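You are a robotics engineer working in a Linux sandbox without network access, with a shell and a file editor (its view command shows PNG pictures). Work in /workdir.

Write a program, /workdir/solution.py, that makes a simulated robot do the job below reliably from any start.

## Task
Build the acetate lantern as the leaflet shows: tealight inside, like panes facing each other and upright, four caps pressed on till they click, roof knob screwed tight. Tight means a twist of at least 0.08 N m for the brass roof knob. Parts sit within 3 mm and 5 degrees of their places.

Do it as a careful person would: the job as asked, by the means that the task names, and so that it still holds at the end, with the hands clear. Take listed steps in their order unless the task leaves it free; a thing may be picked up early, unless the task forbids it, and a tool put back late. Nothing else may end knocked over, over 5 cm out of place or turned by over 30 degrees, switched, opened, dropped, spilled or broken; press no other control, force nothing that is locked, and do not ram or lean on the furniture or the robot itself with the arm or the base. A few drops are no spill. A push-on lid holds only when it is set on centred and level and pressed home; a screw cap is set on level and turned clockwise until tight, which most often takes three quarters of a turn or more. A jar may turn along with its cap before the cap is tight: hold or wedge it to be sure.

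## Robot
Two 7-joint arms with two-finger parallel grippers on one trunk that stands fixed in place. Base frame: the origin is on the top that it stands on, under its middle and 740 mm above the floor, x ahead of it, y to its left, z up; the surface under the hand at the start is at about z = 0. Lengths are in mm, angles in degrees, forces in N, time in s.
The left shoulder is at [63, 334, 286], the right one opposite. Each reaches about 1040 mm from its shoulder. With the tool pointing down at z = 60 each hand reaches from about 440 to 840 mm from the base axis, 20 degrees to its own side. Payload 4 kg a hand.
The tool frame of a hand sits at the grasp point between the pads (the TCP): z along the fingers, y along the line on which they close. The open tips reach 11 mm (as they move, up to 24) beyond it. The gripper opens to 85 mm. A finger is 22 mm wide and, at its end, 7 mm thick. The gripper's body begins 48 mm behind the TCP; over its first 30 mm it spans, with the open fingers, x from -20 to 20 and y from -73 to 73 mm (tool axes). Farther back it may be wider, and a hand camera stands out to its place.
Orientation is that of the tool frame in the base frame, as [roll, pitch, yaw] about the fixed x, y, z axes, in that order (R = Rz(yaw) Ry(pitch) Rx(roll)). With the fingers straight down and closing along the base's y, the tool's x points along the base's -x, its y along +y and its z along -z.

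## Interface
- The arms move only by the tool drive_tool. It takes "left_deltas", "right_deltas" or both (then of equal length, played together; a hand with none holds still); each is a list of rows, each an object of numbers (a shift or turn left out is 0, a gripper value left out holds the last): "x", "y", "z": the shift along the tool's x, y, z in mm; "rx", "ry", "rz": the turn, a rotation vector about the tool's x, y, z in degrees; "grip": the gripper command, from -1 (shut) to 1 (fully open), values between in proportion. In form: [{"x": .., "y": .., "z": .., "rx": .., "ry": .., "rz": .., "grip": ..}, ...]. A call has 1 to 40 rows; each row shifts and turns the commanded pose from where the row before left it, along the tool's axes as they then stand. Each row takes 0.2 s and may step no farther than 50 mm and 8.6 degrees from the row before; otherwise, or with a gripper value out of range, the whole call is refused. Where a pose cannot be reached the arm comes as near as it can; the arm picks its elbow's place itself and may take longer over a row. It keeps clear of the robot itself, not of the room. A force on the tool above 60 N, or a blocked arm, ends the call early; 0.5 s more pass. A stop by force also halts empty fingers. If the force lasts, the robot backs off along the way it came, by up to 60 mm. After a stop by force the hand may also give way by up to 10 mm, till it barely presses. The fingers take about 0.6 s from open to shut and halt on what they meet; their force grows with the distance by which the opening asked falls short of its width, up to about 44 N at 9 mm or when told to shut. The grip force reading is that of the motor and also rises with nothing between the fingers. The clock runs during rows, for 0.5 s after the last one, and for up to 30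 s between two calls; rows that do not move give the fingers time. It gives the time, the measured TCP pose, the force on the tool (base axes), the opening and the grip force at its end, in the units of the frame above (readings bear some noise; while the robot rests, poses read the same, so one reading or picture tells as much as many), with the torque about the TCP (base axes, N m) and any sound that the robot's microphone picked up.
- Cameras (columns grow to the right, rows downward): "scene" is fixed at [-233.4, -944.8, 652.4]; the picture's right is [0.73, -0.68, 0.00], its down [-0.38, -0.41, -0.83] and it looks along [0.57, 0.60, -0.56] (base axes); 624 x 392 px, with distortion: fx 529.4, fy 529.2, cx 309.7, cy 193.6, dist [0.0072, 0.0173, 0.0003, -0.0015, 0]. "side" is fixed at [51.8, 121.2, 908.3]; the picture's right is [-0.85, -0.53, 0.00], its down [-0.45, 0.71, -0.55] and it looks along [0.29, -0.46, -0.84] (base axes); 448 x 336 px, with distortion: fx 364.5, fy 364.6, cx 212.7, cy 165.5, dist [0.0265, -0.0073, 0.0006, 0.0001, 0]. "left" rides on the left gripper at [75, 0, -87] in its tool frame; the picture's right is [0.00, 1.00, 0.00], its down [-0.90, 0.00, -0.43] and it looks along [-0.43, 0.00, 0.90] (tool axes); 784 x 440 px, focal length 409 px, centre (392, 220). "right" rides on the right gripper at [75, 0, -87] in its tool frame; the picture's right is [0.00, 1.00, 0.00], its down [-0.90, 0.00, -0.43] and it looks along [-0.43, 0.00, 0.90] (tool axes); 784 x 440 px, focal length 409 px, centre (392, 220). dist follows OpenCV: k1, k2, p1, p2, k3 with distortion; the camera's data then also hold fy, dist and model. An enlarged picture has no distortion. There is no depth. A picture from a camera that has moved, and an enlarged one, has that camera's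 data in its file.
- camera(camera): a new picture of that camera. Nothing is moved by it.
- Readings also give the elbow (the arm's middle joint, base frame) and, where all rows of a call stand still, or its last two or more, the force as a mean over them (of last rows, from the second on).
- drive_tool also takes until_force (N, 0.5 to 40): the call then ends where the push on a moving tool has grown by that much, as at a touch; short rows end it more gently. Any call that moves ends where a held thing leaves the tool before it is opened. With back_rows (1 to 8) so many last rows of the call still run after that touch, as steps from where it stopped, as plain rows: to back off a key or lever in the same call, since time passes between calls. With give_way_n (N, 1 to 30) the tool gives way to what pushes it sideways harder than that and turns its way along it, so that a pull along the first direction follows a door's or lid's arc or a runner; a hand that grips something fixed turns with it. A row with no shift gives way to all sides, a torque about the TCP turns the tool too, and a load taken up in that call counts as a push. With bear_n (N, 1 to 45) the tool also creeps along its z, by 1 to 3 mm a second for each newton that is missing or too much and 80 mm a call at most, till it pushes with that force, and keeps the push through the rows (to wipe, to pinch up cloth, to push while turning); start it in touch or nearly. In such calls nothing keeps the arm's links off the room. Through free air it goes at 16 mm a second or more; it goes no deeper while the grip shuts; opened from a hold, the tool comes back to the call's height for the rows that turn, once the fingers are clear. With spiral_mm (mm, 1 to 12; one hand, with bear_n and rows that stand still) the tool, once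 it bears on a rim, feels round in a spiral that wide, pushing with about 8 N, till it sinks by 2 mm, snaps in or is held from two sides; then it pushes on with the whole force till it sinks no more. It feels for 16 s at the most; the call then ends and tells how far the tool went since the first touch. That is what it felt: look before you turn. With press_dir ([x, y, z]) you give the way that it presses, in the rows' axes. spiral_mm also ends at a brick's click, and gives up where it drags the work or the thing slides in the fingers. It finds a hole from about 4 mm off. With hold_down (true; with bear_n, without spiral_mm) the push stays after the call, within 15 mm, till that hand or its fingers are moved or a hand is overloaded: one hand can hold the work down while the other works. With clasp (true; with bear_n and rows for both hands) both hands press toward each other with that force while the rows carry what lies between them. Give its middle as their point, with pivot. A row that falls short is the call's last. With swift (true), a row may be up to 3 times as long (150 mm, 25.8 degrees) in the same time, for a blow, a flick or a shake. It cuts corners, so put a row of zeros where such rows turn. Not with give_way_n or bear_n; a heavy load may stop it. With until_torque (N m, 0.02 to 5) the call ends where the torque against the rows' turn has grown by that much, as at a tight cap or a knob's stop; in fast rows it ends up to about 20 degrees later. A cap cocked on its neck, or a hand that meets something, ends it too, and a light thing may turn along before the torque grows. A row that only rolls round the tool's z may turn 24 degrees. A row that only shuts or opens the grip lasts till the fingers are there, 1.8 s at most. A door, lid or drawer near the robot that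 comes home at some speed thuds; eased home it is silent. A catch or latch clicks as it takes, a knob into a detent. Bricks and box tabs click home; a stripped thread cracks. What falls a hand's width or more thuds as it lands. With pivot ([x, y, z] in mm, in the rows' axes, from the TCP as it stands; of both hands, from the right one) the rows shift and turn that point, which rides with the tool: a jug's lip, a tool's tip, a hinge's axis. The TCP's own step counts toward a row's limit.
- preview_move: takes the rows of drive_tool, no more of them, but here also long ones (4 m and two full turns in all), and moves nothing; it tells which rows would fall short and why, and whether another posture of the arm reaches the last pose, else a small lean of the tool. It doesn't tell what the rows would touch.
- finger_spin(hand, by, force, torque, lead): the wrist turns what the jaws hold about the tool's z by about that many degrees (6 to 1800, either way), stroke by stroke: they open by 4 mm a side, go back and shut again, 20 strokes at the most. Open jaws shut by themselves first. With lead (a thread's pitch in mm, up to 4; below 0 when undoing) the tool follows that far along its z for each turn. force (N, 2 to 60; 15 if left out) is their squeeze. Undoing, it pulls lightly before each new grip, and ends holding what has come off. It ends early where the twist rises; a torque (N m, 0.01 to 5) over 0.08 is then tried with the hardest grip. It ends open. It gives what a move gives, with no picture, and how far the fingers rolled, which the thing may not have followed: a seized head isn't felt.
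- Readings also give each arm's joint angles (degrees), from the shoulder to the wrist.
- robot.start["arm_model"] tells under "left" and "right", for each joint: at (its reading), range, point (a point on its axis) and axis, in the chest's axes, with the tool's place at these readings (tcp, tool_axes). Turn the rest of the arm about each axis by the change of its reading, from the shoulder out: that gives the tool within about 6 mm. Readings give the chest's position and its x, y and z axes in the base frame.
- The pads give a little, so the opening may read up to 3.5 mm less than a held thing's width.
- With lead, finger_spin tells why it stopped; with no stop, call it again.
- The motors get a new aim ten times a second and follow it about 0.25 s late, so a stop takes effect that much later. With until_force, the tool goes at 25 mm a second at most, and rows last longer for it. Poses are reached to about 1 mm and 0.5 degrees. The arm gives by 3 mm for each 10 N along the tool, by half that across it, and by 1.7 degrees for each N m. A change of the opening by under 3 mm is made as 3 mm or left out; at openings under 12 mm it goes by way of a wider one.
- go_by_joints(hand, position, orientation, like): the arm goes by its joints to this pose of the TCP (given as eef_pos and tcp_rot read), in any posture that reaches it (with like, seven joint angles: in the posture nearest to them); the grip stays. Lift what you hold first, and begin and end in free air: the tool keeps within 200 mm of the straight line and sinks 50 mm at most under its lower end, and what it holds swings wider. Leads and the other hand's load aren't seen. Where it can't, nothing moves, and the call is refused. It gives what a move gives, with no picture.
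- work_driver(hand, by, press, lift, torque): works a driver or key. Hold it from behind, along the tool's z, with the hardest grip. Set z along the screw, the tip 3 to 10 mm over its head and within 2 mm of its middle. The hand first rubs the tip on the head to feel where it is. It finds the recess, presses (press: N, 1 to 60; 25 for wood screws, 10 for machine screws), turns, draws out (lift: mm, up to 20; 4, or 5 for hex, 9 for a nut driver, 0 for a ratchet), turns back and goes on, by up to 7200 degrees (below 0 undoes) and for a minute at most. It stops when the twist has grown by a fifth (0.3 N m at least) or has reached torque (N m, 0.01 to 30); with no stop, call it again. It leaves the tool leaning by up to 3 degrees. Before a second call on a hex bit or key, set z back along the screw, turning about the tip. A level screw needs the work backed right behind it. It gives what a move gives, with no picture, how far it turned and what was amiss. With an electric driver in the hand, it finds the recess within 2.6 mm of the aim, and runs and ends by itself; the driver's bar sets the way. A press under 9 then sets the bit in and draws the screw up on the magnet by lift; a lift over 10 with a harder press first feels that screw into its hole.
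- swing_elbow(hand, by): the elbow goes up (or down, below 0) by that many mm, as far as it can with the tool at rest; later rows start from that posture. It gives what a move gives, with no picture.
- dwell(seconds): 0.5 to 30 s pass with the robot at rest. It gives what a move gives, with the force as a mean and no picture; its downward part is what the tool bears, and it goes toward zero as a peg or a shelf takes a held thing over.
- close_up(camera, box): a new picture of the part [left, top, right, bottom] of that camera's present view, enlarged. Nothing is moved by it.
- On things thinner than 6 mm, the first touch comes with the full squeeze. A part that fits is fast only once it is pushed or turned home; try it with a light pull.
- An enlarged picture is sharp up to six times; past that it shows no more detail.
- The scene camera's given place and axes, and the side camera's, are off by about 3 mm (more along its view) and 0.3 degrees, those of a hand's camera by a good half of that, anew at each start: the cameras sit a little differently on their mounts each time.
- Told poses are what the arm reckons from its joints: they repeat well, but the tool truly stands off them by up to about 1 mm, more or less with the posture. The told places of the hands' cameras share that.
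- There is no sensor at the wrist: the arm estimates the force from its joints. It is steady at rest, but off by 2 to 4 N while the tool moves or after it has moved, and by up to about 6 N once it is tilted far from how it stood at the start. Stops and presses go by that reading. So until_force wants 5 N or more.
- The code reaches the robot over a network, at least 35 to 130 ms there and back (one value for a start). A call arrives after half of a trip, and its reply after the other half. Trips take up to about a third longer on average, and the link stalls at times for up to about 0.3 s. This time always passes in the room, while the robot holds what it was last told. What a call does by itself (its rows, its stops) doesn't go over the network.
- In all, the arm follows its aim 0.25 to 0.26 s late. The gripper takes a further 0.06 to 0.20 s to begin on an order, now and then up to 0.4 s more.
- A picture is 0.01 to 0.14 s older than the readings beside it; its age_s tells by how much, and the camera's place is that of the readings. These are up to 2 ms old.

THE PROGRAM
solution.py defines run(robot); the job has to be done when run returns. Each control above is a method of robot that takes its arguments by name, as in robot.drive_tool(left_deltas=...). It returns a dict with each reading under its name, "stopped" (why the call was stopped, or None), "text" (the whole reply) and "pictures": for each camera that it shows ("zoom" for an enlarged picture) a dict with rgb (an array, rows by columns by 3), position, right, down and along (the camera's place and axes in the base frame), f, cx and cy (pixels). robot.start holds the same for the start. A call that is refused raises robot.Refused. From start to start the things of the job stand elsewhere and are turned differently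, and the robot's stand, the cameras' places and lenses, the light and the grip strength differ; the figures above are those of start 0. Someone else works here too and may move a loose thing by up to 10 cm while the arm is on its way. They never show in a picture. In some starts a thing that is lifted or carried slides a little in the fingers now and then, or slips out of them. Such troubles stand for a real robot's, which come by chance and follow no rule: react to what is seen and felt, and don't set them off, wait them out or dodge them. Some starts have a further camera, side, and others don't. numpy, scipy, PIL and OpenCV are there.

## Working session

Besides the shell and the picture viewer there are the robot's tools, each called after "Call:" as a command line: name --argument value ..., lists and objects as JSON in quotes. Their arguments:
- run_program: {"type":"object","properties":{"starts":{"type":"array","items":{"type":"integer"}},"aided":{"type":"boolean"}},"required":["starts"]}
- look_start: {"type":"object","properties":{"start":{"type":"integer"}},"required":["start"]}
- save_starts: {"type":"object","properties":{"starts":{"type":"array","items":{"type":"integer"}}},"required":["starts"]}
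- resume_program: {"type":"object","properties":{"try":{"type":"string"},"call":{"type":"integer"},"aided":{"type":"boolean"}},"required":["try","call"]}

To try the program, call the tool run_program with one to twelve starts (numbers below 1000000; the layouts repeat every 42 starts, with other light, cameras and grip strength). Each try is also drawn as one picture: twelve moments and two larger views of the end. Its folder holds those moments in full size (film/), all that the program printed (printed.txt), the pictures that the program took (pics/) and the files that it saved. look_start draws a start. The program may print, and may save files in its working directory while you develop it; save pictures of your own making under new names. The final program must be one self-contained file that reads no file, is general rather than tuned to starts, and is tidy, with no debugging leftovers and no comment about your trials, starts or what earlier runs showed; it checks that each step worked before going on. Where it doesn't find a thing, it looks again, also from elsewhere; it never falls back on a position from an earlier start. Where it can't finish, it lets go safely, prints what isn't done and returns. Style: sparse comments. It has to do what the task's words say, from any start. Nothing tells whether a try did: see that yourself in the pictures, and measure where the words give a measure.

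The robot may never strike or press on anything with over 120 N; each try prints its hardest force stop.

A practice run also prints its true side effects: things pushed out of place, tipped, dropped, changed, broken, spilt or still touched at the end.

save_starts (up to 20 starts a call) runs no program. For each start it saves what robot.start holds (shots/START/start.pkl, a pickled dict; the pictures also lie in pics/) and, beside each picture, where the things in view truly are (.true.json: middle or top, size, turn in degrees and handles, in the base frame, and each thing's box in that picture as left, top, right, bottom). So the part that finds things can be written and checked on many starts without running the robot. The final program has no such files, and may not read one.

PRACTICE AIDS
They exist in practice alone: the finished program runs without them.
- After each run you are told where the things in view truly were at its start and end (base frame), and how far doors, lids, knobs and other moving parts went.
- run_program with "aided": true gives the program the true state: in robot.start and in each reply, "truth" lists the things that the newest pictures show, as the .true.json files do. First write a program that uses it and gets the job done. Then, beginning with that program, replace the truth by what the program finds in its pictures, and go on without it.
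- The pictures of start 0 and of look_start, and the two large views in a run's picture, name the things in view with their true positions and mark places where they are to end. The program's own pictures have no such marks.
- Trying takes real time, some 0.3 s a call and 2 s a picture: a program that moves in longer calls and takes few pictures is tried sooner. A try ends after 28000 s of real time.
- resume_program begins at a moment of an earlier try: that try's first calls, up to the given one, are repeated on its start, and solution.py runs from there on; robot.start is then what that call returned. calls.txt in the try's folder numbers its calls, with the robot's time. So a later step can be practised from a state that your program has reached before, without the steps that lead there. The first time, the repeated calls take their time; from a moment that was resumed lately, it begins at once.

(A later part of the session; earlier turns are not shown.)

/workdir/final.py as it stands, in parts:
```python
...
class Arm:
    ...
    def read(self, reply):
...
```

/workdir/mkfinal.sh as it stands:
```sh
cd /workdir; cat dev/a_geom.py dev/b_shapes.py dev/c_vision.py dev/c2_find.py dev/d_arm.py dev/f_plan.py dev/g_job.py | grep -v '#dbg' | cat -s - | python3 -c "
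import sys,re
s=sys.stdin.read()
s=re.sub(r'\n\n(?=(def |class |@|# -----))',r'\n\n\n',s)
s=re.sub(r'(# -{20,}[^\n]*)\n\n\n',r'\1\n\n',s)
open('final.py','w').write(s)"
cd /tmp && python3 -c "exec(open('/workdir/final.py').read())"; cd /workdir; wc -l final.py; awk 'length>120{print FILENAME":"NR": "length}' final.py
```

Call:
resume_program --try "044_start326" --call 777

```text
start 326: the program ran to its end; ended at 1564 s after 54 calls; force stops 0; side effects: none; picture: runs/045_start326/film.png
truly, at the start (base frame, mm): lantern base middle [309.0, -402.0, 17.0], turned -83.0 degrees; lantern post middle [186.0, -274.0, 72.0], turned -86.0 degrees; lantern post middle [232.0, -271.0, 72.0], turned -86.0 degrees; lantern post middle [278.0, -268.0, 72.0], turned -86.0 degrees; lantern post middle [323.0, -265.0, 72.0], turned -86.0 degrees; battery tealight middle [410.0, -282.0, 18.0], turned -67.0 degrees; green lantern pane middle [375.0, -591.0, 55.0], turned -70.0 degrees; green lantern pane middle [284.0, -624.0, 55.0], turned -70.0 degrees; red lantern pane middle [329.0, -608.0, 55.0], turned -70.0 degrees; red lantern pane middle [420.0, -575.0, 55.0], turned -70.0 degrees; lantern top frame middle [470.0, -415.0, 5.0], turned -90.0 degrees; copper lantern roof middle [344.0, -124.0, 31.0], turned -85.0 degrees; gold post cap middle [114.0, -732.0, 9.0], turned 55.0 degrees; gold post cap middle [124.0, -420.0, 9.0], turned -72.0 degrees; gold post cap middle [209.0, -563.0, 9.0], turned 38.0 degrees; gold post cap middle [229.0, -758.0, 9.0], turned -40.0 degrees
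truly, at the end (base frame, mm): lantern base middle [309.0, -402.0, 17.0], turned -83.0 degrees; lantern post middle [255.0, -360.0, 80.0], turned -83.0 degrees; lantern post middle [267.0, -455.0, 80.0], turned -83.0 degrees; lantern post middle [362.0, -444.0, 80.0], turned -83.0 degrees; lantern post middle [351.0, -349.0, 80.0], turned -83.0 degrees; battery tealight middle [309.0, -402.0, 44.0], turned -79.0 degrees; green lantern pane middle [304.0, -354.0, 76.0], turned 6.0 degrees; green lantern pane middle [314.0, -450.0, 76.0], turned 6.0 degrees; red lantern pane middle [261.0, -407.0, 76.0], turned -84.0 degrees; red lantern pane middle [356.0, -397.0, 76.0], turned -84.0 degrees; lantern top frame middle [309.0, -402.0, 133.0], turned -84.0 degrees; copper lantern roof middle [309.0, -402.0, 162.0], turned -84.0 degrees; gold post cap middle [362.0, -444.0, 147.0], turned 122.0 degrees; gold post cap middle [255.0, -360.0, 147.0], turned -54.0 degrees; gold post cap middle [267.0, -455.0, 147.0], turned 71.0 degrees; gold post cap middle [351.0, -349.0, 147.0], turned 27.0 degrees
The lantern is built.
```

```bash
cd /workdir; grep -v "cand \|lantern \[" runs/045_start326/log.txt | cut -c1-200
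```

```text
resume /workdir/runs/044_start326/j01270.5.pkl 1270.80
state 1270.50
== knob right -40 24.40 [-0.18 -0.98 1.00] t 1270.50
  2 take knob 0.69 0.95 [1.29 0.10 -1.32 -0.60 -0.00 0.00] [0.92 0.92 0.80 0.78 0.68]
grip 29.20 err [0.09 0.75 -0.46 -0.22 -0.20 0.28] [0.30 -0.30 -0.10] t 1298.80
stage [160.00 183.86 5.21 -25.36 -0.03 179.93] 0
  3 load knob 0.77 [-0.08 0.33 -0.47 0.01 -0.62 -0.00] [0.77 -0.25 -0.23 -0.29 0.11 0.12 -0.13 -0.12 -0.24] t 1314.70
state 1330.40
== knob right 0 5.40 [0.00 0.00 1.00] t 1330.40
  4 take knob 0.91 0.92 [-0.39 -1.10 -0.74 -0.00 0.00 -0.00] [1.19]
grip 25.60 err [-0.19 -0.43 0.79 -0.10 -0.20 0.13] [-0.50 0.60 -1.10] t 1347.60
elbow 47.70 [44.60 -7.50 47.70 124.20 6.60 61.30 6.50]
  5 lantern base 0.88 [-0.88 0.16 0.31 -0.00 -0.00 0.27]
  6 guide roof [-0.01 -0.10 0.00 -0.23 -0.06 0.01]
lower 20 False [-0.71 0.07 20.20 -0.10 0.00 -0.05] [-1.00 1.20 -0.80]
  7 load knob 0.64 [-0.72 0.01 0.06 -0.02 -0.17 0.00] [0.64 -0.33 -0.73 0.16 0.24 0.20 0.20 0.17 0.05] t 1360.50
  8 near roof [-0.16 0.10 0.00 0.00 -0.00 0.02]
sight [-1.26 0.08 20.46 -0.12 -0.17 -0.07]
lower 14 False [-0.87 0.33 13.86 -0.12 -0.07 -0.07] [-0.40 1.60 -0.50]
lower 6 False [0.60 0.05 7.16 -0.12 -0.07 -0.07] [-2.70 1.80 1.60]
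lower -6 True [1.14 -0.11 7.06 -0.12 -0.17 -0.07] [-2.10 1.10 -0.10]
spin [309.00 -404.00 212.20 179.90 0.00 -173.10] None 900.00 6 t 1427.50
spin [309.50 -403.30 211.30 -179.20 0.30 -173.20] None 900.00 6 t 1499.00
spin [309.30 -402.90 211.40 178.90 -0.70 1.50] the twist at the wrist rose to the torque asked for 351.00 5 t 1547.10
spin [309.30 -402.80 211.40 179.10 -0.70 -8.20] the twist at the wrist rose to the torque asked for 2.00 2 t 1559.10
END []
```

View /workdir/runs/045_start326/film.png

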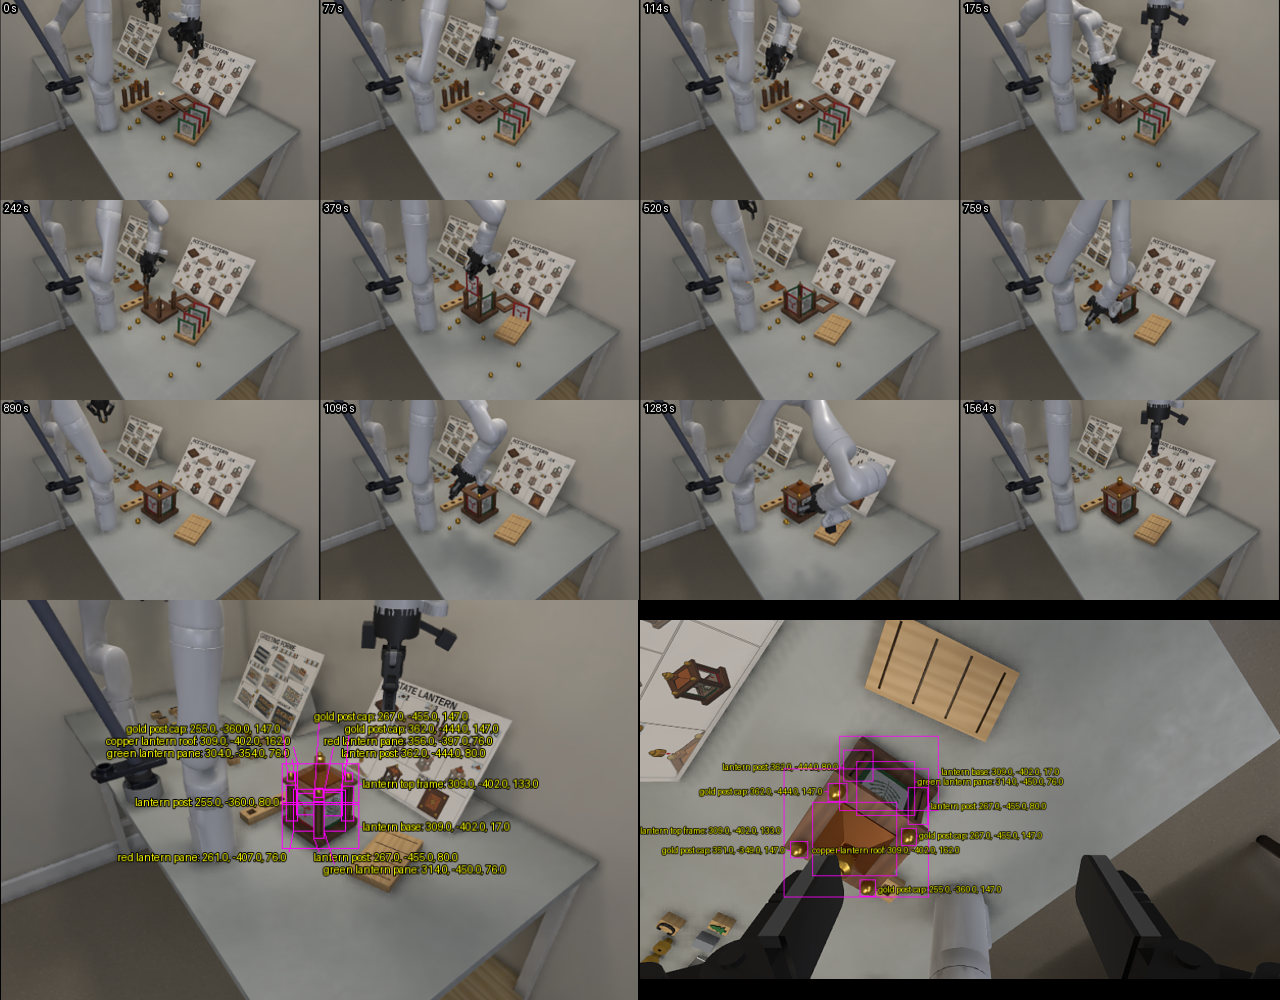

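```bash
cd /workdir; cp -r dev bak/dev045; sh mkfinal.sh; wc -l final.py; sed -n 1,135p final.py; sed -n '/^def leaflet/,/^class View/p' final.py | tail -n +1 | head -90
```

```text
1853 final.py
1853 final.py
"""Builds the acetate lantern: tealight, posts, panes, top frame, caps, roof and knob.

Lengths are in mm and angles in degrees; poses are 4 x 4 matrices in the base frame.
"""
import collections
import contextlib
import functools
import itertools
import re

import cv2
import numpy as np
from scipy.optimize import linear_sum_assignment
from scipy.spatial.transform import Rotation

UP = np.array([0.0, 0.0, 1.0])


class Trouble(Exception):
    """A step went wrong; it may be tried again."""


class Collision(Trouble):
    """A hand ran into something where the way seemed free."""


# ---------------------------------------------------------------- geometry

def rigid(shift=(0, 0, 0), turn=(0, 0, 0)):
    pose = np.eye(4)
    pose[:3, :3] = Rotation.from_rotvec(turn, degrees=True).as_matrix()
    pose[:3, 3] = shift
    return pose


def upright(x, y, z=0.0, yaw=0.0):
    return rigid((x, y, z), (0, 0, yaw))


def tool_pose(point, yaw, lean=0.0):
    """Fingers down, the camera towards yaw; a positive lean lowers the camera's side."""
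    return upright(*point, yaw) @ rigid(turn=(0, lean, 0)) @ rigid(turn=(180, 0, 0))


def levelled(pose, z=None):
    return upright(*pose[:2, 3], pose[2, 3] if z is None else z, yaw_of(pose))


def raised(pose, by):
    return shifted(pose, UP * by)


def at_height(pose, z):
    return raised(pose, z - pose[2, 3])


def shifted(pose, by):
    return rigid(by) @ pose


def inverse(pose):
    return np.linalg.inv(pose)


def carry(pose, points):
    return np.asarray(points, float) @ pose[:3, :3].T + pose[:3, 3]


def turn_of(pose):
    return Rotation.from_matrix(pose[:3, :3]).as_rotvec(degrees=True)


def yaw_of(pose):
    return np.degrees(np.arctan2(pose[1, 0], pose[0, 0]))


def lean_of(pose):
    return -np.degrees(np.arcsin(np.clip(pose[2, 0], -1, 1)))


def tilt_of(pose):
    return np.degrees(np.arccos(min(1.0, abs(pose[2, 2]))))


def wrap(angle, period=360.0):
    return (angle + period / 2) % period - period / 2


def norm(vector):
    return np.linalg.norm(vector, axis=-1)


def apart(a, b):
    """Level distance between two poses."""
    return norm(a[:2, 3] - b[:2, 3])


def blend(a, b, share):
    return shifted(a @ rigid(turn=turn_of(inverse(a) @ b) * share), (b - a)[:3, 3] * share)


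def between(a, b, step=45.0, turn=8.0):
    """Evenly spaced poses that lead from a to b."""
    count = max(1, int(np.ceil(max(norm((b - a)[:3, 3]) / step, norm(turn_of(inverse(a) @ b)) / turn))))
    return [blend(a, b, i / count) for i in range(1, count + 1)]


# ---------------------------------------------------------------- shapes

class Solid:
    """A convex body, given as a stack of polygons."""

    def __init__(self, rings):
        rings = np.array(rings, float)
        levels, sides = rings.shape[:2]
        ahead = np.roll(rings, -1, axis=1)
        walls = np.cross(ahead[:-1] - rings[:-1], rings[1:] - rings[:-1]).reshape(-1, 3)
        self.normals = np.vstack([walls / norm(walls)[:, None], -UP, UP])
        self.offsets = (self.normals * np.vstack([rings[:-1].reshape(-1, 3), rings[0, 0], rings[-1, 0]])).sum(1)
        wall = np.arange(len(walls)).reshape(levels - 1, sides)
        below = np.vstack([np.full(sides, len(walls)), wall])
        above = np.vstack([wall, np.full(sides, len(walls) + 1)])
        self.edges = np.vstack([np.stack([rings, ahead], 2).reshape(-1, 2, 3),
                                np.stack([rings[:-1], rings[1:]], 2).reshape(-1, 2, 3)])
        self.faces = np.c_[np.r_[below.ravel(), wall.ravel()], np.r_[above.ravel(), np.roll(wall, 1, 1).ravel()]]
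        self.sharp = (self.normals[self.faces[:, 0]] * self.normals[self.faces[:, 1]]).sum(1) < 0.5
        self.corners = rings.reshape(-1, 3)

    def outline(self, eye):
        facing = (self.normals @ eye > self.offsets)[self.faces]
        return self.edges[(facing[:, 0] != facing[:, 1]) | (self.sharp & facing[:, 0])]

    def distance(self, points):
        return (points @ self.normals.T - self.offsets).max(-1)

def leaflet(y0, y1):
    half = (y1 - y0) / 2
    return Thing(Shape("leaflet", [Solid([rectangle((x, 120), (-half, half), z) for x, z in ((-60, 0), (72, 280))])]),
                 upright(600, y0 + half))

# the hand camera in the tool frame: columns are the picture's right, its down and the view
MOUNT = rigid((75.0, 0.0, -86.75)) @ rigid(turn=(0, 0, 90)) @ rigid(turn=(-25.5, 0, 0))
FOCAL, PICTURE = 409.2, np.array([784.0, 440.0])
PAD_EDGES = np.array([((9.07, 43.3, 11), (9.07, 49, 11)), ((7, 42.6, 11.57), (-7, 42.6, 11.57)),
                      ((-10.84, 42.6, 6), (-10.84, 42.6, -24)), ((11, 44.1, 8), (11, 44.1, -25)),
                      ((11, 49.2, 8), (11, 49.2, -25)), ((11, 45, -25.8), (11, 49, -25.8))])
OPEN_PADS = Shape("pads", [box((-1, 1), (-1, 1), (-90, -88))], [PAD_EDGES, PAD_EDGES * [1, -1, 1]], drawn=[])


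def finger_tip(opening):
    """How far the finger tips reach beyond the TCP."""
    return np.sqrt(57.15 ** 2 - (opening / 2 - 5.4) ** 2) - 32.9


@functools.lru_cache(maxsize=None)
def fingers(opening):
    half, tip = opening / 2, finger_tip(opening)
    solids = []
    for side in (-1, 1):
        def span(inner, outer):
            return side * inner, side * outer
        solids += [box((-11, 11), span(half, half + 7), (tip - 38, tip)),
                   box((-9, 9), span(half + 7, half + 13), (tip - 38, tip - 6)),
                   Solid([rectangle((-20, 20), span(4, max(67, half + 31)), -72),
                          rectangle((-19, 19), span(half, half + 33), tip - 45)]),
                   box((-18, 18), span(half, half + 16), (tip - 45, tip - 37))]
    return Shape("fingers", solids)


@functools.lru_cache(maxsize=None)
def hand(opening):
    return Shape("hand", fingers(opening).solids + [
        box((-20, 20), (-67, 67), (-88, -66)), box((-20, 20), (-20, 20), (-66, -48)),
        turned((39, -142), (39, -88), sides=8), turned((48, -340), (48, -142), sides=8),
        box((-58, -30), (-16, 16), (-122, -85)), box((68, 104), (-16, 16), (-116, -78)),
        box((40, 83), (-49, 49), (-176, -134))])


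# ---------------------------------------------------------------- fitting shapes to pictures

class View:
```

```bash
cd /workdir; sed -n '/^class View/,/^# -* finding/p' final.py | head -330
```

```text
class View:
    """A hand camera's picture, with the tool's pose at that moment."""

    def __init__(self, picture, tool, mount, opening, grey=None, load=None):
        self.rgb, self.grey = picture["rgb"], grey
        self.smooth = cv2.GaussianBlur(self.rgb.astype(np.float32), (0, 0), 0.7)
        self.f, self.centre = picture["f"], np.array([picture["cx"], picture["cy"]]) - 0.5
        self.size = np.array(self.rgb.shape[1::-1])
        self.tool, self.opening = tool, opening
        self.fingers = Thing(fingers(round(opening)), tool)
        self.nearby = [self.fingers] + ([Thing(load.shape, load.pose)] if load else [])
        self.camera = self.tool @ mount
        self.eye = self.camera[:3, 3]

    def depth(self, points):
        return (points - self.eye) @ self.camera[:3, 2]

    def project(self, points):
        local = (np.asarray(points, float) - self.eye) @ self.camera[:3, :3]
        return self.centre + self.f * local[..., :2] / np.maximum(local[..., 2:], 1e-3)

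    def inside(self, pixels, margin=0):
        return ((pixels >= margin) & (pixels <= self.size - 1 - margin)).all(-1)

    def sample(self, image, pixels):
        return cv2.remap(image, pixels.astype(np.float32), None, cv2.INTER_LINEAR, borderMode=cv2.BORDER_REPLICATE)

    def clear(self, points, others, margin=1.0):
        """Which points are in the picture and behind nothing."""
        seen = self.inside(self.project(points), 3)
        for thing in others:
            if seen.any() and np.ptp(np.clip(self.project(carry(thing.pose, thing.shape.corners)), 0, self.size),
                                     axis=0).all():
                seen[seen] = ~thing.hides(points[seen], self.eye, margin)
        return seen

BLANK = {"rgb": np.zeros((110, 196, 3), np.uint8), "f": FOCAL / 4, "cx": 98, "cy": 55}


def edge_points(thing, view, others):
    """Points on the thing's edges that the view should show, and the edges' directions, in the thing's frame."""
    eye = carry(inverse(thing.pose), view.eye)
    edges = thing.shape.outline(eye)
    ends = view.project(carry(thing.pose, edges))
    lengths = np.minimum(norm(ends[:, 1] - ends[:, 0]), 1500)
    lengths /= np.clip(lengths.sum() / 50, 2, 5)
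    marks = np.arange(0.5, lengths.sum())
    which = np.searchsorted(np.cumsum(lengths), marks)
    share = (np.cumsum(lengths)[which] - marks) / lengths[which]
    along = edges[which, 1] - edges[which, 0]
    points = edges[which, 0] + along * share[:, None]
    world = carry(thing.pose, points)
    seen = view.clear(world, others)
    seen[seen] = ~thing.hides(world[seen], view.eye, -0.05)
    return points[seen], along[seen] / norm(along[seen])[:, None]


def edge_profiles(thing, view, others, frame, span):
    """For each expected edge point: the contrast and the rise in brightness across it, how it moves (px) with
    shifts along and turns about the frame's axes, and how far (px) it may be off."""
    points, along = edge_points(thing, view, others)
    if not len(points):
        return np.zeros((0, 2 * span + 1)), np.zeros((0, 2 * span + 1)), np.zeros((0, 6)), np.zeros(0)
    points, along = carry(thing.pose, points), along @ thing.pose[:3, :3].T
    pixels = view.project(points)
    tangent = view.project(points + 0.1 * along) - pixels
    tangent /= norm(tangent)[:, None] + 1e-12
    normal = tangent[:, ::-1] * [1, -1]
    axes = frame[:3, :3].T
    moves = list(axes) + [np.cross(np.radians(axis), points - frame[:3, 3]) for axis in axes]
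    slopes = np.stack([((view.project(points + 0.01 * move) - pixels) * normal).sum(1) * 100 for move in moves], 1)
    line = pixels[:, None] + normal[:, None] * np.arange(-span - 1, span + 2)[:, None]
    colours = np.mean([view.sample(view.smooth, line + tangent[:, None] * k) for k in (-2, 0, 2)], axis=0)
    light = colours.sum(-1) + 1
    return (norm(colours[:, 2:] - colours[:, :-2]), (light[:, 2:] - light[:, :-2]) / (light[:, 2:] + light[:, :-2]),
            slopes, np.hypot(0.4, 0.12 * view.f / view.depth(points)))


def fit(group, views, doubt, search=None, others=(), frame=None, nearby=None):
    """Moves a group of things as one until their edges lie on the views' edges; returns the share that was found.

    doubt: how far each of x, y, z and the turns about them may be off, in frame (the first thing's if left out).
    search: {index: range} of those that are scanned first.
    nearby: how many of the fingers and their load hide the group (both if left out).
    """
    doubt, total = np.r_[doubt, 0.7] + 1e-4, np.zeros(7)     # the last is how far bright spreads into dark (px)
    blockers = list(dict.fromkeys([*group, *others]))
    pivot = np.eye(4) if frame is None else inverse(group[0].pose) @ frame

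    def gather(span):
        parts = [edge_profiles(thing, view, view.nearby[:nearby] + [t for t in blockers if t is not thing],
                               group[0].pose @ pivot, span) for view in views for thing in group]
        return [np.concatenate(arrays) for arrays in zip(*parts)]

    def nudge(change):
        axes = group[0].pose @ pivot
        move = axes @ rigid(change[:3], change[3:6]) @ inverse(axes)
        for thing in group:
            thing.pose = move @ thing.pose

    if search:
        slopes = gather(1)[2]
        if len(slopes) < 12:
            return 0.0
        rates = np.percentile(np.abs(slopes), 90, axis=0)
        span = int(min(90, norm(np.array([rates[i] * reach for i, reach in search.items()])) + 3))
        contrast, _, slopes, _ = gather(span)
        axes = [np.linspace(-search[i], search[i], 2 * int(min(15, search[i] * rates[i] / 1.5 + 1)) + 1)
                if i in search else [0.0] for i in range(6)]
        coarse = max(rates[i] * (axes[i][1] - axes[i][0]) for i in search)
        grid = np.stack(np.meshgrid(*axes), -1).reshape(-1, 6).astype(np.float32)
        merit = cv2.dilate((contrast / (contrast + 12)).astype(np.float32), np.ones((1, int(coarse / 2) * 2 + 1)))
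        merit = cv2.GaussianBlur(merit, (5, 1), 1.0)
        scores = np.zeros(len(grid))
        for k in range(0, len(slopes), max(1, len(slopes) // 300)):
            scores += merit[k, np.clip(grid @ slopes[k].astype(np.float32) + span + 0.5, 0, 2 * span).astype(int)]
        total[:6] = grid[np.argmax(scores * (1 - 0.002 * ((grid / doubt[:6]) ** 2).sum(1)))]
        nudge(total)

    share = 0.0
    for width in (3.0, 1.6, 1.0):
        contrast, rise, slopes, error = gather(7)
        if len(slopes) < 12:
            return 0.0
        left, middle, right = contrast[:, :-2], contrast[:, 1:-1], contrast[:, 2:]
        peak = (middle > left) & (middle >= right) & (middle > 5)
        offsets = np.arange(-6, 7) + peak * 0.5 * (left - right) / np.minimum(left - 2 * middle + right, -1e-6)
        strength, rows = peak * middle / (middle + 15), np.arange(len(slopes))
        change = np.zeros(7)
        for _ in range(6):
            near = strength * np.exp(-0.5 * ((offsets - (slopes @ change[:6])[:, None]) / width) ** 2)
            best, weights = near.argmax(1), near.max(1)
            share = float((weights > 0.15).mean())
            # points along one edge err alike, so together they count for no more than a few dozen
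            weights *= min(1, 40 / (weights.sum() + 1e-9)) / error ** 2
            design = np.c_[slopes, rise[rows, best + 1]]
            change = np.linalg.solve(design.T @ (design * weights[:, None]) + np.diag(doubt ** -2),
                                     design.T @ (weights * offsets[rows, best]) - total / doubt ** 2)
        total[:6] += change[:6]
        nudge(change)
    return share


# ---------------------------------------------------------------- finding things on the table
```

```bash
cd /workdir; cat mkfinal.sh; cat dev/c2_find.py | grep -v "#dbg"
```

```text
cd /workdir; cat dev/a_geom.py dev/b_shapes.py dev/c_vision.py dev/c2_find.py dev/d_arm.py dev/f_plan.py dev/g_job.py | grep -v '#dbg' | cat -s - | python3 -c "
import sys,re
s=sys.stdin.read()
s=re.sub(r'\n\n(?=(def |class |@|# -----))',r'\n\n\n',s)
s=re.sub(r'(# -{20,}[^\n]*)\n\n\n',r'\1\n\n',s)
open('final.py','w').write(s)"
cd /tmp && python3 -c "exec(open('/workdir/final.py').read())"; cd /workdir; wc -l final.py; awk 'length>120{print FILENAME":"NR": "length}' final.py


# ---------------------------------------------------------------- finding things on the table

CELL = 2.0
CHART = np.stack(np.meshgrid(np.arange(-40, 630, CELL), np.arange(-900, 760, CELL), [0.0]), -1)[:, :, 0]
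FAR_SIDE = 575.0
# against the table's grey: the range of a colour's hue (degrees) and of its strength
COLOURS = {"brown": (18, 47, 0.2, 0.66), "pine": (47, 64, 0.24, 0.55), "gold": (63, 88, 0.42, 9),
           "copper": (42, 62, 0.62, 9), "red": (-25, 28, 0.22, 9), "green": (82, 180, 0.12, 9)}


def cell_of(points):
    return np.clip(np.round((points - CHART[0, 0])[..., 1::-1] / CELL), 0, np.array(CHART.shape[:2]) - 1).astype(int)


def grey_of(views):
    """The logarithm of the table's colour in one camera."""
    level = np.log(np.vstack([view.smooth[::4, ::4].reshape(-1, 3) for view in views]) + 4)
    level = level[np.ptp(level, axis=1) < 0.18]
    light = level.mean(1)
    return np.median(level[abs(light - np.percentile(light, 70)) < 0.15], axis=0)


def colours_of(view):
    """A mask for each colour, and one of the bare table."""
    level = np.log(view.smooth + 4) - view.grey
    warm, yellow, light = level[..., 0] - level[..., 1], level[..., 1] - level[..., 2], level.mean(-1)
    hue, strength = np.degrees(np.arctan2(yellow, warm)), np.hypot(warm, yellow)
    masks = {name: (a <= hue) & (hue < b) & (c <= strength) & (strength < d) for name, (a, b, c, d) in COLOURS.items()}
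    small = cv2.resize(np.clip(light * 100 + 150, 0, 255).astype(np.uint8), None, fx=160 / view.f, fy=160 / view.f)
    backing = cv2.resize(cv2.medianBlur(small, 33), light.shape[::-1]) / 100 - 1.5
    masks["white"] = (strength < 0.2) & (light > -0.25) & (light + 2 * np.clip(warm, 0, 0.04) > backing + 0.14)
    busy = cv2.morphologyEx(light, cv2.MORPH_GRADIENT, np.ones((3, 3))) > 0.1
    masks["bare"] = (strength < 0.075) & (light > -0.5) & ~busy
    masks["groove"] = masks["brown"] & (cv2.morphologyEx(light, cv2.MORPH_BLACKHAT, np.ones((7, 7))) > 0.2)
    return masks


def silhouette(view, things):
    mask = np.zeros(view.size[::-1], np.uint8)
    for thing in things:
        for solid in thing.shape.solids:
            points = carry(thing.pose, solid.corners)
            points = points[view.depth(points) > 12]
            if len(points) > 2:
                hull = cv2.convexHull(np.round(view.project(points) * 8).astype(np.int32))
                cv2.fillConvexPoly(mask, hull, 1, shift=3)
    return mask


def agreement(thing, views, others=(), nearby=None):
    """The share of a thing that shows in its colour, less that share of a band round it."""
    others = [other for other in others if other is not thing]
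    points, sums = carry(thing.pose, thing.shape.core), np.zeros(3)
    for view in views:
        seen = view.clear(points, view.nearby[:nearby] + others, 0)
        if seen.any():
            colour, body = colours_of(view)[thing.shape.colour], silhouette(view, [thing])
            width = int(4 * view.f / max(view.depth(thing.middle), 60)) * 2 + 1
            alike = silhouette(view, [view.fingers] + [t for t in others if t.shape.colour == thing.shape.colour])
            band = cv2.dilate(body, np.ones((width, width))) > body + alike
            columns, rows = np.round(view.project(points[seen])).astype(int).T
            sums += colour[rows, columns].sum(), seen.sum(), colour[band].sum() * seen.sum() / (band.sum() + 20)
    return (sums[0] - sums[2]) / (sums[1] + 5)


def footing(thing):
    """An upright frame under a thing's waist, turned as the thing is."""
    if not thing.fallen:
        return levelled(thing.pose)
    waist, axis = carry(thing.pose, UP * thing.shape.hold.waist), thing.pose[:3, 2]
    return upright(*waist[:2], thing.corners[:, 2].min(), np.degrees(np.arctan2(axis[1], axis[0])))


def rests_freely(thing):
    return thing.perched or thing.shape is POST and thing.fallen


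def fit_freely(thing, views, reach, others):
    """Fits a thing that may rest at any height and slope."""
    shape, start, trials = thing.shape, thing.pose, []
    for slant in itertools.product((0, -4, 4) if shape in (FRAME, ROOF) else (0,), repeat=2):
        thing.pose = start @ rigid(turn=(*slant, 0))
        share = fit([thing], views, (reach, reach, reach, 2, 2, 12 * bool(shape.symmetry)),
                    {0: reach, 1: reach, 2: reach}, others, thing.pose @ upright(0, 0, shape.height / 2))
        trials.append((share, thing.pose))
    share, pose = max(trials, key=lambda trial: trial[0])
    # the fingers will square a lying post, so its roll is left out
    thing.pose = pose @ upright(0, 0, 0, np.degrees(np.arctan2(-pose[2, 1], -pose[2, 0])) * thing.fallen)
    return share


def floor_under(point, things):
    """The height of the highest flat top that is under a point."""
    heights = [thing.place[2] + TOPS[thing.shape] for thing in things if thing.shape in TOPS and not thing.fallen
               and thing.distance(np.r_[point[:2], thing.place[2] + TOPS[thing.shape] - 1]) < 0]
    return max([0.0] + heights)


class Chart:
    """Several views, merged into maps of the table."""

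    def __init__(self, views):
        self.views, self.known = views, []
        self.cover([])

    def cover(self, things, colour=None):
        """Leaves out what these and the things before them hide, or only those of one colour."""
        self.known += things
        covers = [thing for thing in self.known if colour is None or thing.shape.colour in (colour, None)]
        self.open = [silhouette(view, view.nearby + covers) == 0 for view in self.views]
        self.layers = {}

    def layer(self, colour, z):
        """For each cell at that height: how many views show the colour, and how many show the cell."""
        if (colour, z) not in self.layers:
            self.layers[colour, z] = np.zeros((*CHART.shape[:2], 2), np.float32)
            for view, seen in zip(self.views, self.open):
                plane = np.array([[view.f, 0, view.centre[0]], [0, view.f, view.centre[1]], [0, 0, 1]])
                plane = plane @ view.camera[:3, :3].T @ np.c_[CELL * np.eye(3, 2), CHART[0, 0] + UP * z - view.eye]
                image = np.dstack([colours_of(view)[colour] & seen, seen]).astype(np.float32)
                self.layers[colour, z] += cv2.warpPerspective(image, plane, CHART.shape[1::-1],
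                                                              flags=cv2.INTER_LINEAR | cv2.WARP_INVERSE_MAP)
        return self.layers[colour, z]

    def candidates(self, shape, rest, count):
        """The likeliest poses of a shape that rests as given, anywhere on the chart and turned any way."""
        corners = carry(rest, shape.corners)
        low, high = corners[:, 2].min(), corners[:, 2].max()
        levels = max(1, min(3, int((high - low) / 12)))
        heights = np.round(low + (high - low) * (np.arange(levels) + 0.6) / (levels + 0.1))
        reach = int(norm(corners[:, :2]).max() / CELL) + 4
        patch = CHART[:2 * reach + 1, :2 * reach + 1] - CHART[reach, reach]
        period = 360 if rest[2, 2] < 0.9 else shape.symmetry or 1
        best, best_yaw = np.zeros(CHART.shape[:2]), np.zeros(CHART.shape[:2])
        for yaw in np.arange(0, period, np.clip(200 / reach, 4, 30)):
            thing, score = Thing(shape, upright(0, 0, 0, yaw) @ rest), 0
            bodies = np.float32([thing.distance(patch + UP * z) < 0 for z in heights])
            for z, body in zip(heights, bodies):
                band = cv2.dilate(body, np.ones((7, 7))) - cv2.dilate(body, np.ones((3, 3)))
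                inner, outer = (cv2.filter2D(self.layer(shape.colour, z), -1, mask / (mask.sum() + 1e-6))
                                for mask in (body, band))
                score += body.sum() / bodies.sum() * (inner[..., 0] / (inner[..., 1] + 0.3)
                                                      - 0.7 * outer[..., 0] / (outer[..., 1] + 0.3))
            best_yaw[score > best] = yaw
            best = np.maximum(best, score)
        best[CHART[..., 0] > FAR_SIDE] = 0
        for _ in range(count):
            cell = np.unravel_index(best.argmax(), best.shape)
            if best[cell] > 0.2:
                yield Thing(shape, upright(*CHART[cell], best_yaw[cell]) @ rest)
                best[norm(CHART - CHART[cell]) < reach * CELL * 0.7] = 0

    def prove(self, thing):
        """Fits a candidate to the views; tells how well edges and colour bear it out."""
        start, trials = thing.pose, []
        for reach in (2, 7):
            thing.pose = start
            turn = reach * bool(thing.shape.symmetry or thing.fallen)
            if rests_freely(thing):
                share = fit_freely(thing, self.views, reach, self.known)
            else:
                share = fit([thing], self.views, (reach, reach, 0, 0, 0, turn), {0: reach, 1: reach, 5: turn},
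                            self.known, footing(thing))
            trials.append((min(share, agreement(thing, self.views, self.known) + 0.3), thing.pose))
        merit, thing.pose = max(trials, key=lambda trial: trial[0])
        return merit

    def pick(self, wanted, candidates, spurned=(), least=0.55):
        """Takes the best proven candidates that stand apart, as many of each shape as are still wanted."""
        def merit(thing):
            doubts = sum(other.shape is thing.shape and norm(other.middle - thing.middle) < 12 for other in spurned)
            return self.prove(thing) - 0.15 * doubts

        found = []
        for score, thing in sorted(((merit(thing), thing) for thing in candidates), key=lambda entry: -entry[0]):
            crowded = any(min(other.distance(thing.middle), thing.distance(other.middle)) < 3 for other in found)
            if score > least and wanted[thing.shape] > 0 and not crowded:
                wanted[thing.shape] -= 1
                found.append(thing)
        self.cover(found)
        return found

    def search(self, wanted, shapes, spurned=(), least=0.55):
        """Things that stand on the table."""
        return self.pick(wanted, [thing for shape in shapes if wanted[shape] > 0
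                                  for thing in self.candidates(shape, np.eye(4), wanted[shape] + 4)], spurned, least)

    def pins(self):
        """The places of brass spots that belong to no known thing."""
        self.cover([], "gold")
        heights = np.arange(5.0, 140, 5)
        counts = np.array([cv2.blur(self.layer("gold", z), (3, 3)) for z in heights])
        shares = counts[..., 0] / (counts[..., 1] + 0.8)
        levels, rows, columns = np.nonzero(shares > 0.35)
        places = (CHART[rows, columns] + np.outer(heights[levels], UP))[np.argsort(-shares[levels, rows, columns])]
        for thing in self.known:
            places = places[thing.distance(places) > 3]
        for _ in range(60):
            if len(places):
                yield places[0]
                places = places[norm((places - places[0]) * (1, 1, 0.4)) > 8]

    def toppled_posts(self):
        """Posts that lie or lean anyhow: each leads away from a brass pin along a dark groove."""
        turns = Rotation.from_euler("ZY", list(itertools.product(range(0, 360, 2), range(6, 150, 3))), degrees=True)
        pin = UP * (POST_LENGTH + 8)
        grooves = np.stack([turns.apply((-8.5, 0, z) - pin) for z in range(16, 112, 13)], 1)
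        images = [np.dstack([cv2.GaussianBlur(np.float32(colours_of(view)["groove"]), (0, 0), 1.5),
                             np.float32(silhouette(view, view.nearby) == 0)]) for view in self.views]
        finds = []
        for place in self.pins():
            counts = np.zeros((*grooves.shape[:2], 2))
            for view, image in zip(self.views, images):
                if view.inside(view.project(place), -100):
                    pixels = view.project(place + grooves)
                    counts += view.sample(image, pixels) * view.inside(pixels)[..., None]
            scores = np.sqrt(counts[..., 0] / (counts[..., 1] + 0.8)).mean(1) * (place[2] + grooves[:, 0, 2] > 8)
            post = Thing(POST, rigid(place, turns[scores.argmax()].as_rotvec(degrees=True)) @ rigid(-pin))
            if all(other.distance(post.middle) > 0 for other in self.known):
                finds.append((scores.max(), post))
        return [post for _, post in sorted(finds, key=lambda find: -find[0])[:6]]

    def perches(self, shape, goal):
        """Ways in which a part may have come to rest on the lantern, short of its goal."""
        things = [Thing(shape, raised(goal, height)) for height in (4, 10)]
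        if shape in (FRAME, ROOF):
            things += Chart(self.views).candidates(shape, upright(0, 0, goal[2, 3] + 10), 3)
        return [thing for thing in things if apart(thing.pose, goal) < 60]

    def strays(self, wanted, shape, goals, spurned):
        """Things of a shape that have fallen over or landed on something."""
        candidates = [thing for goal in goals for thing in self.perches(shape, goal)]
        candidates += self.toppled_posts() if shape is POST else []
        self.cover([], shape.colour)
        floors = {0.0} | {round(t.place[2] + TOPS[t.shape]) for t in self.known if t.shape in (BASE, FRAME)}
        for floor, rest in itertools.product(floors, [np.eye(4), *map(shape.lying, shape.falls)]):
            for thing in self.candidates(shape, raised(rest, floor), wanted[shape] + 3):
                step = floor_under(thing.middle, self.known) - floor
                thing.pose = raised(thing.pose, step)
                if abs(step) < 13 and all(other.distance(thing.middle) > 0 for other in self.known):
                    candidates.append(thing)
        return self.pick(wanted, candidates, spurned)

    def leaflets(self):
        """Boards that lean back, wherever the table's far side is not bare."""
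        far = CHART[0, :, 0] > 530
        counts = self.layer("bare", 0)[:, far]
        unknown = counts[..., 0] < 0.5 * counts[..., 1]
        for thing in self.known:
            unknown &= thing.distance(CHART[:, far] + UP * 8) > 12
        busy = (unknown.sum(1) > 2) | ((counts[..., 1] > 0.5).mean(1) < 0.3)
        busy = cv2.morphologyEx(np.pad(busy, 1).astype(np.uint8), cv2.MORPH_CLOSE, np.ones((15, 1))).ravel()
        ends = CHART[0, 0, 1] + CELL * np.flatnonzero(np.diff(np.r_[0, busy[1:-1], 0])).reshape(-1, 2)
        return [leaflet(*ys) for ys in ends if np.ptp(ys) > 60]

    def racked(self, wanted, rack, spurned):
        """The posts or panes that stand in a rack."""
        self.known.remove(rack)
        shapes, slots, least = RACKS[rack.shape]
        candidates = [Thing(shape, rack.pose @ slot) for shape in shapes for slot in slots]
        found = self.pick(wanted, candidates, spurned, least)
        self.cover([rack])
        return found

    def clutter(self):
        """The cells at which neither the table nor a known thing shows."""
        counts = self.layer("bare", 0)
        unknown = counts[..., 0] < 0.4 * counts[..., 1] + 0.1
        for thing in self.known:
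            unknown &= norm((CHART - thing.middle)[..., :2]) > (thing.shape.radius + 8) * bool(thing.shape.colour)
        return unknown
```

```bash
cd /workdir; cat > mkfinal.sh <<'E'
cd /workdir; cat dev/a_geom.py dev/b_shapes.py dev/c_vision.py dev/c2_find.py dev/d_arm.py dev/f_plan.py dev/g_job.py | grep -v '#dbg' | cat -s - | python3 -c "
import sys,re
s=sys.stdin.read()
s=re.sub(r'\n\n(?=(def |class |@|# -----))',r'\n\n\n',s)
s=re.sub(r'(# -{20,}[^\n]*)\n\n\n',r'\1\n\n',s)
out=[];indef=False
for l in s.split('\n'):
    if l and not l[0].isspace():
        if indef and out[-1]=='' and out[-2]!='': out.append('')
        indef=l.startswith(('def ','class '))
    out.append(l)
open('final.py','w').write('\n'.join(out))"
cd /tmp && python3 -c "exec(open('/workdir/final.py').read())"; cd /workdir; wc -l final.py; awk 'length>120{print FILENAME":"NR": "length}' final.py
E
sh mkfinal.sh; grep -n -B3 "^BLANK\|^# the hand camera\|^PITCH\|^Stance" final.py | cut -c1-60; sh mk.sh; ls script.txt
```

```text
1858 final.py
247-        return np.any([solid.hides(local, eye, margin) f
248-
249-
250:PITCH = 48.0            # posts and panes stand this far
--
305-                 upright(600, y0 + half))
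306-
307-
308:# the hand camera in the tool frame: columns are the pic
--
382-        return seen
383-
384-
385:BLANK = {"rgb": np.zeros((110, 196, 3), np.uint8), "f": 
--
1022-    return Hold(width, min(85, width + play), max(1.5, 
1023-
1024-
1025:Stance = collections.namedtuple("Stance", "cost pose wa
ls: cannot access 'script.txt': No such file or directory
```

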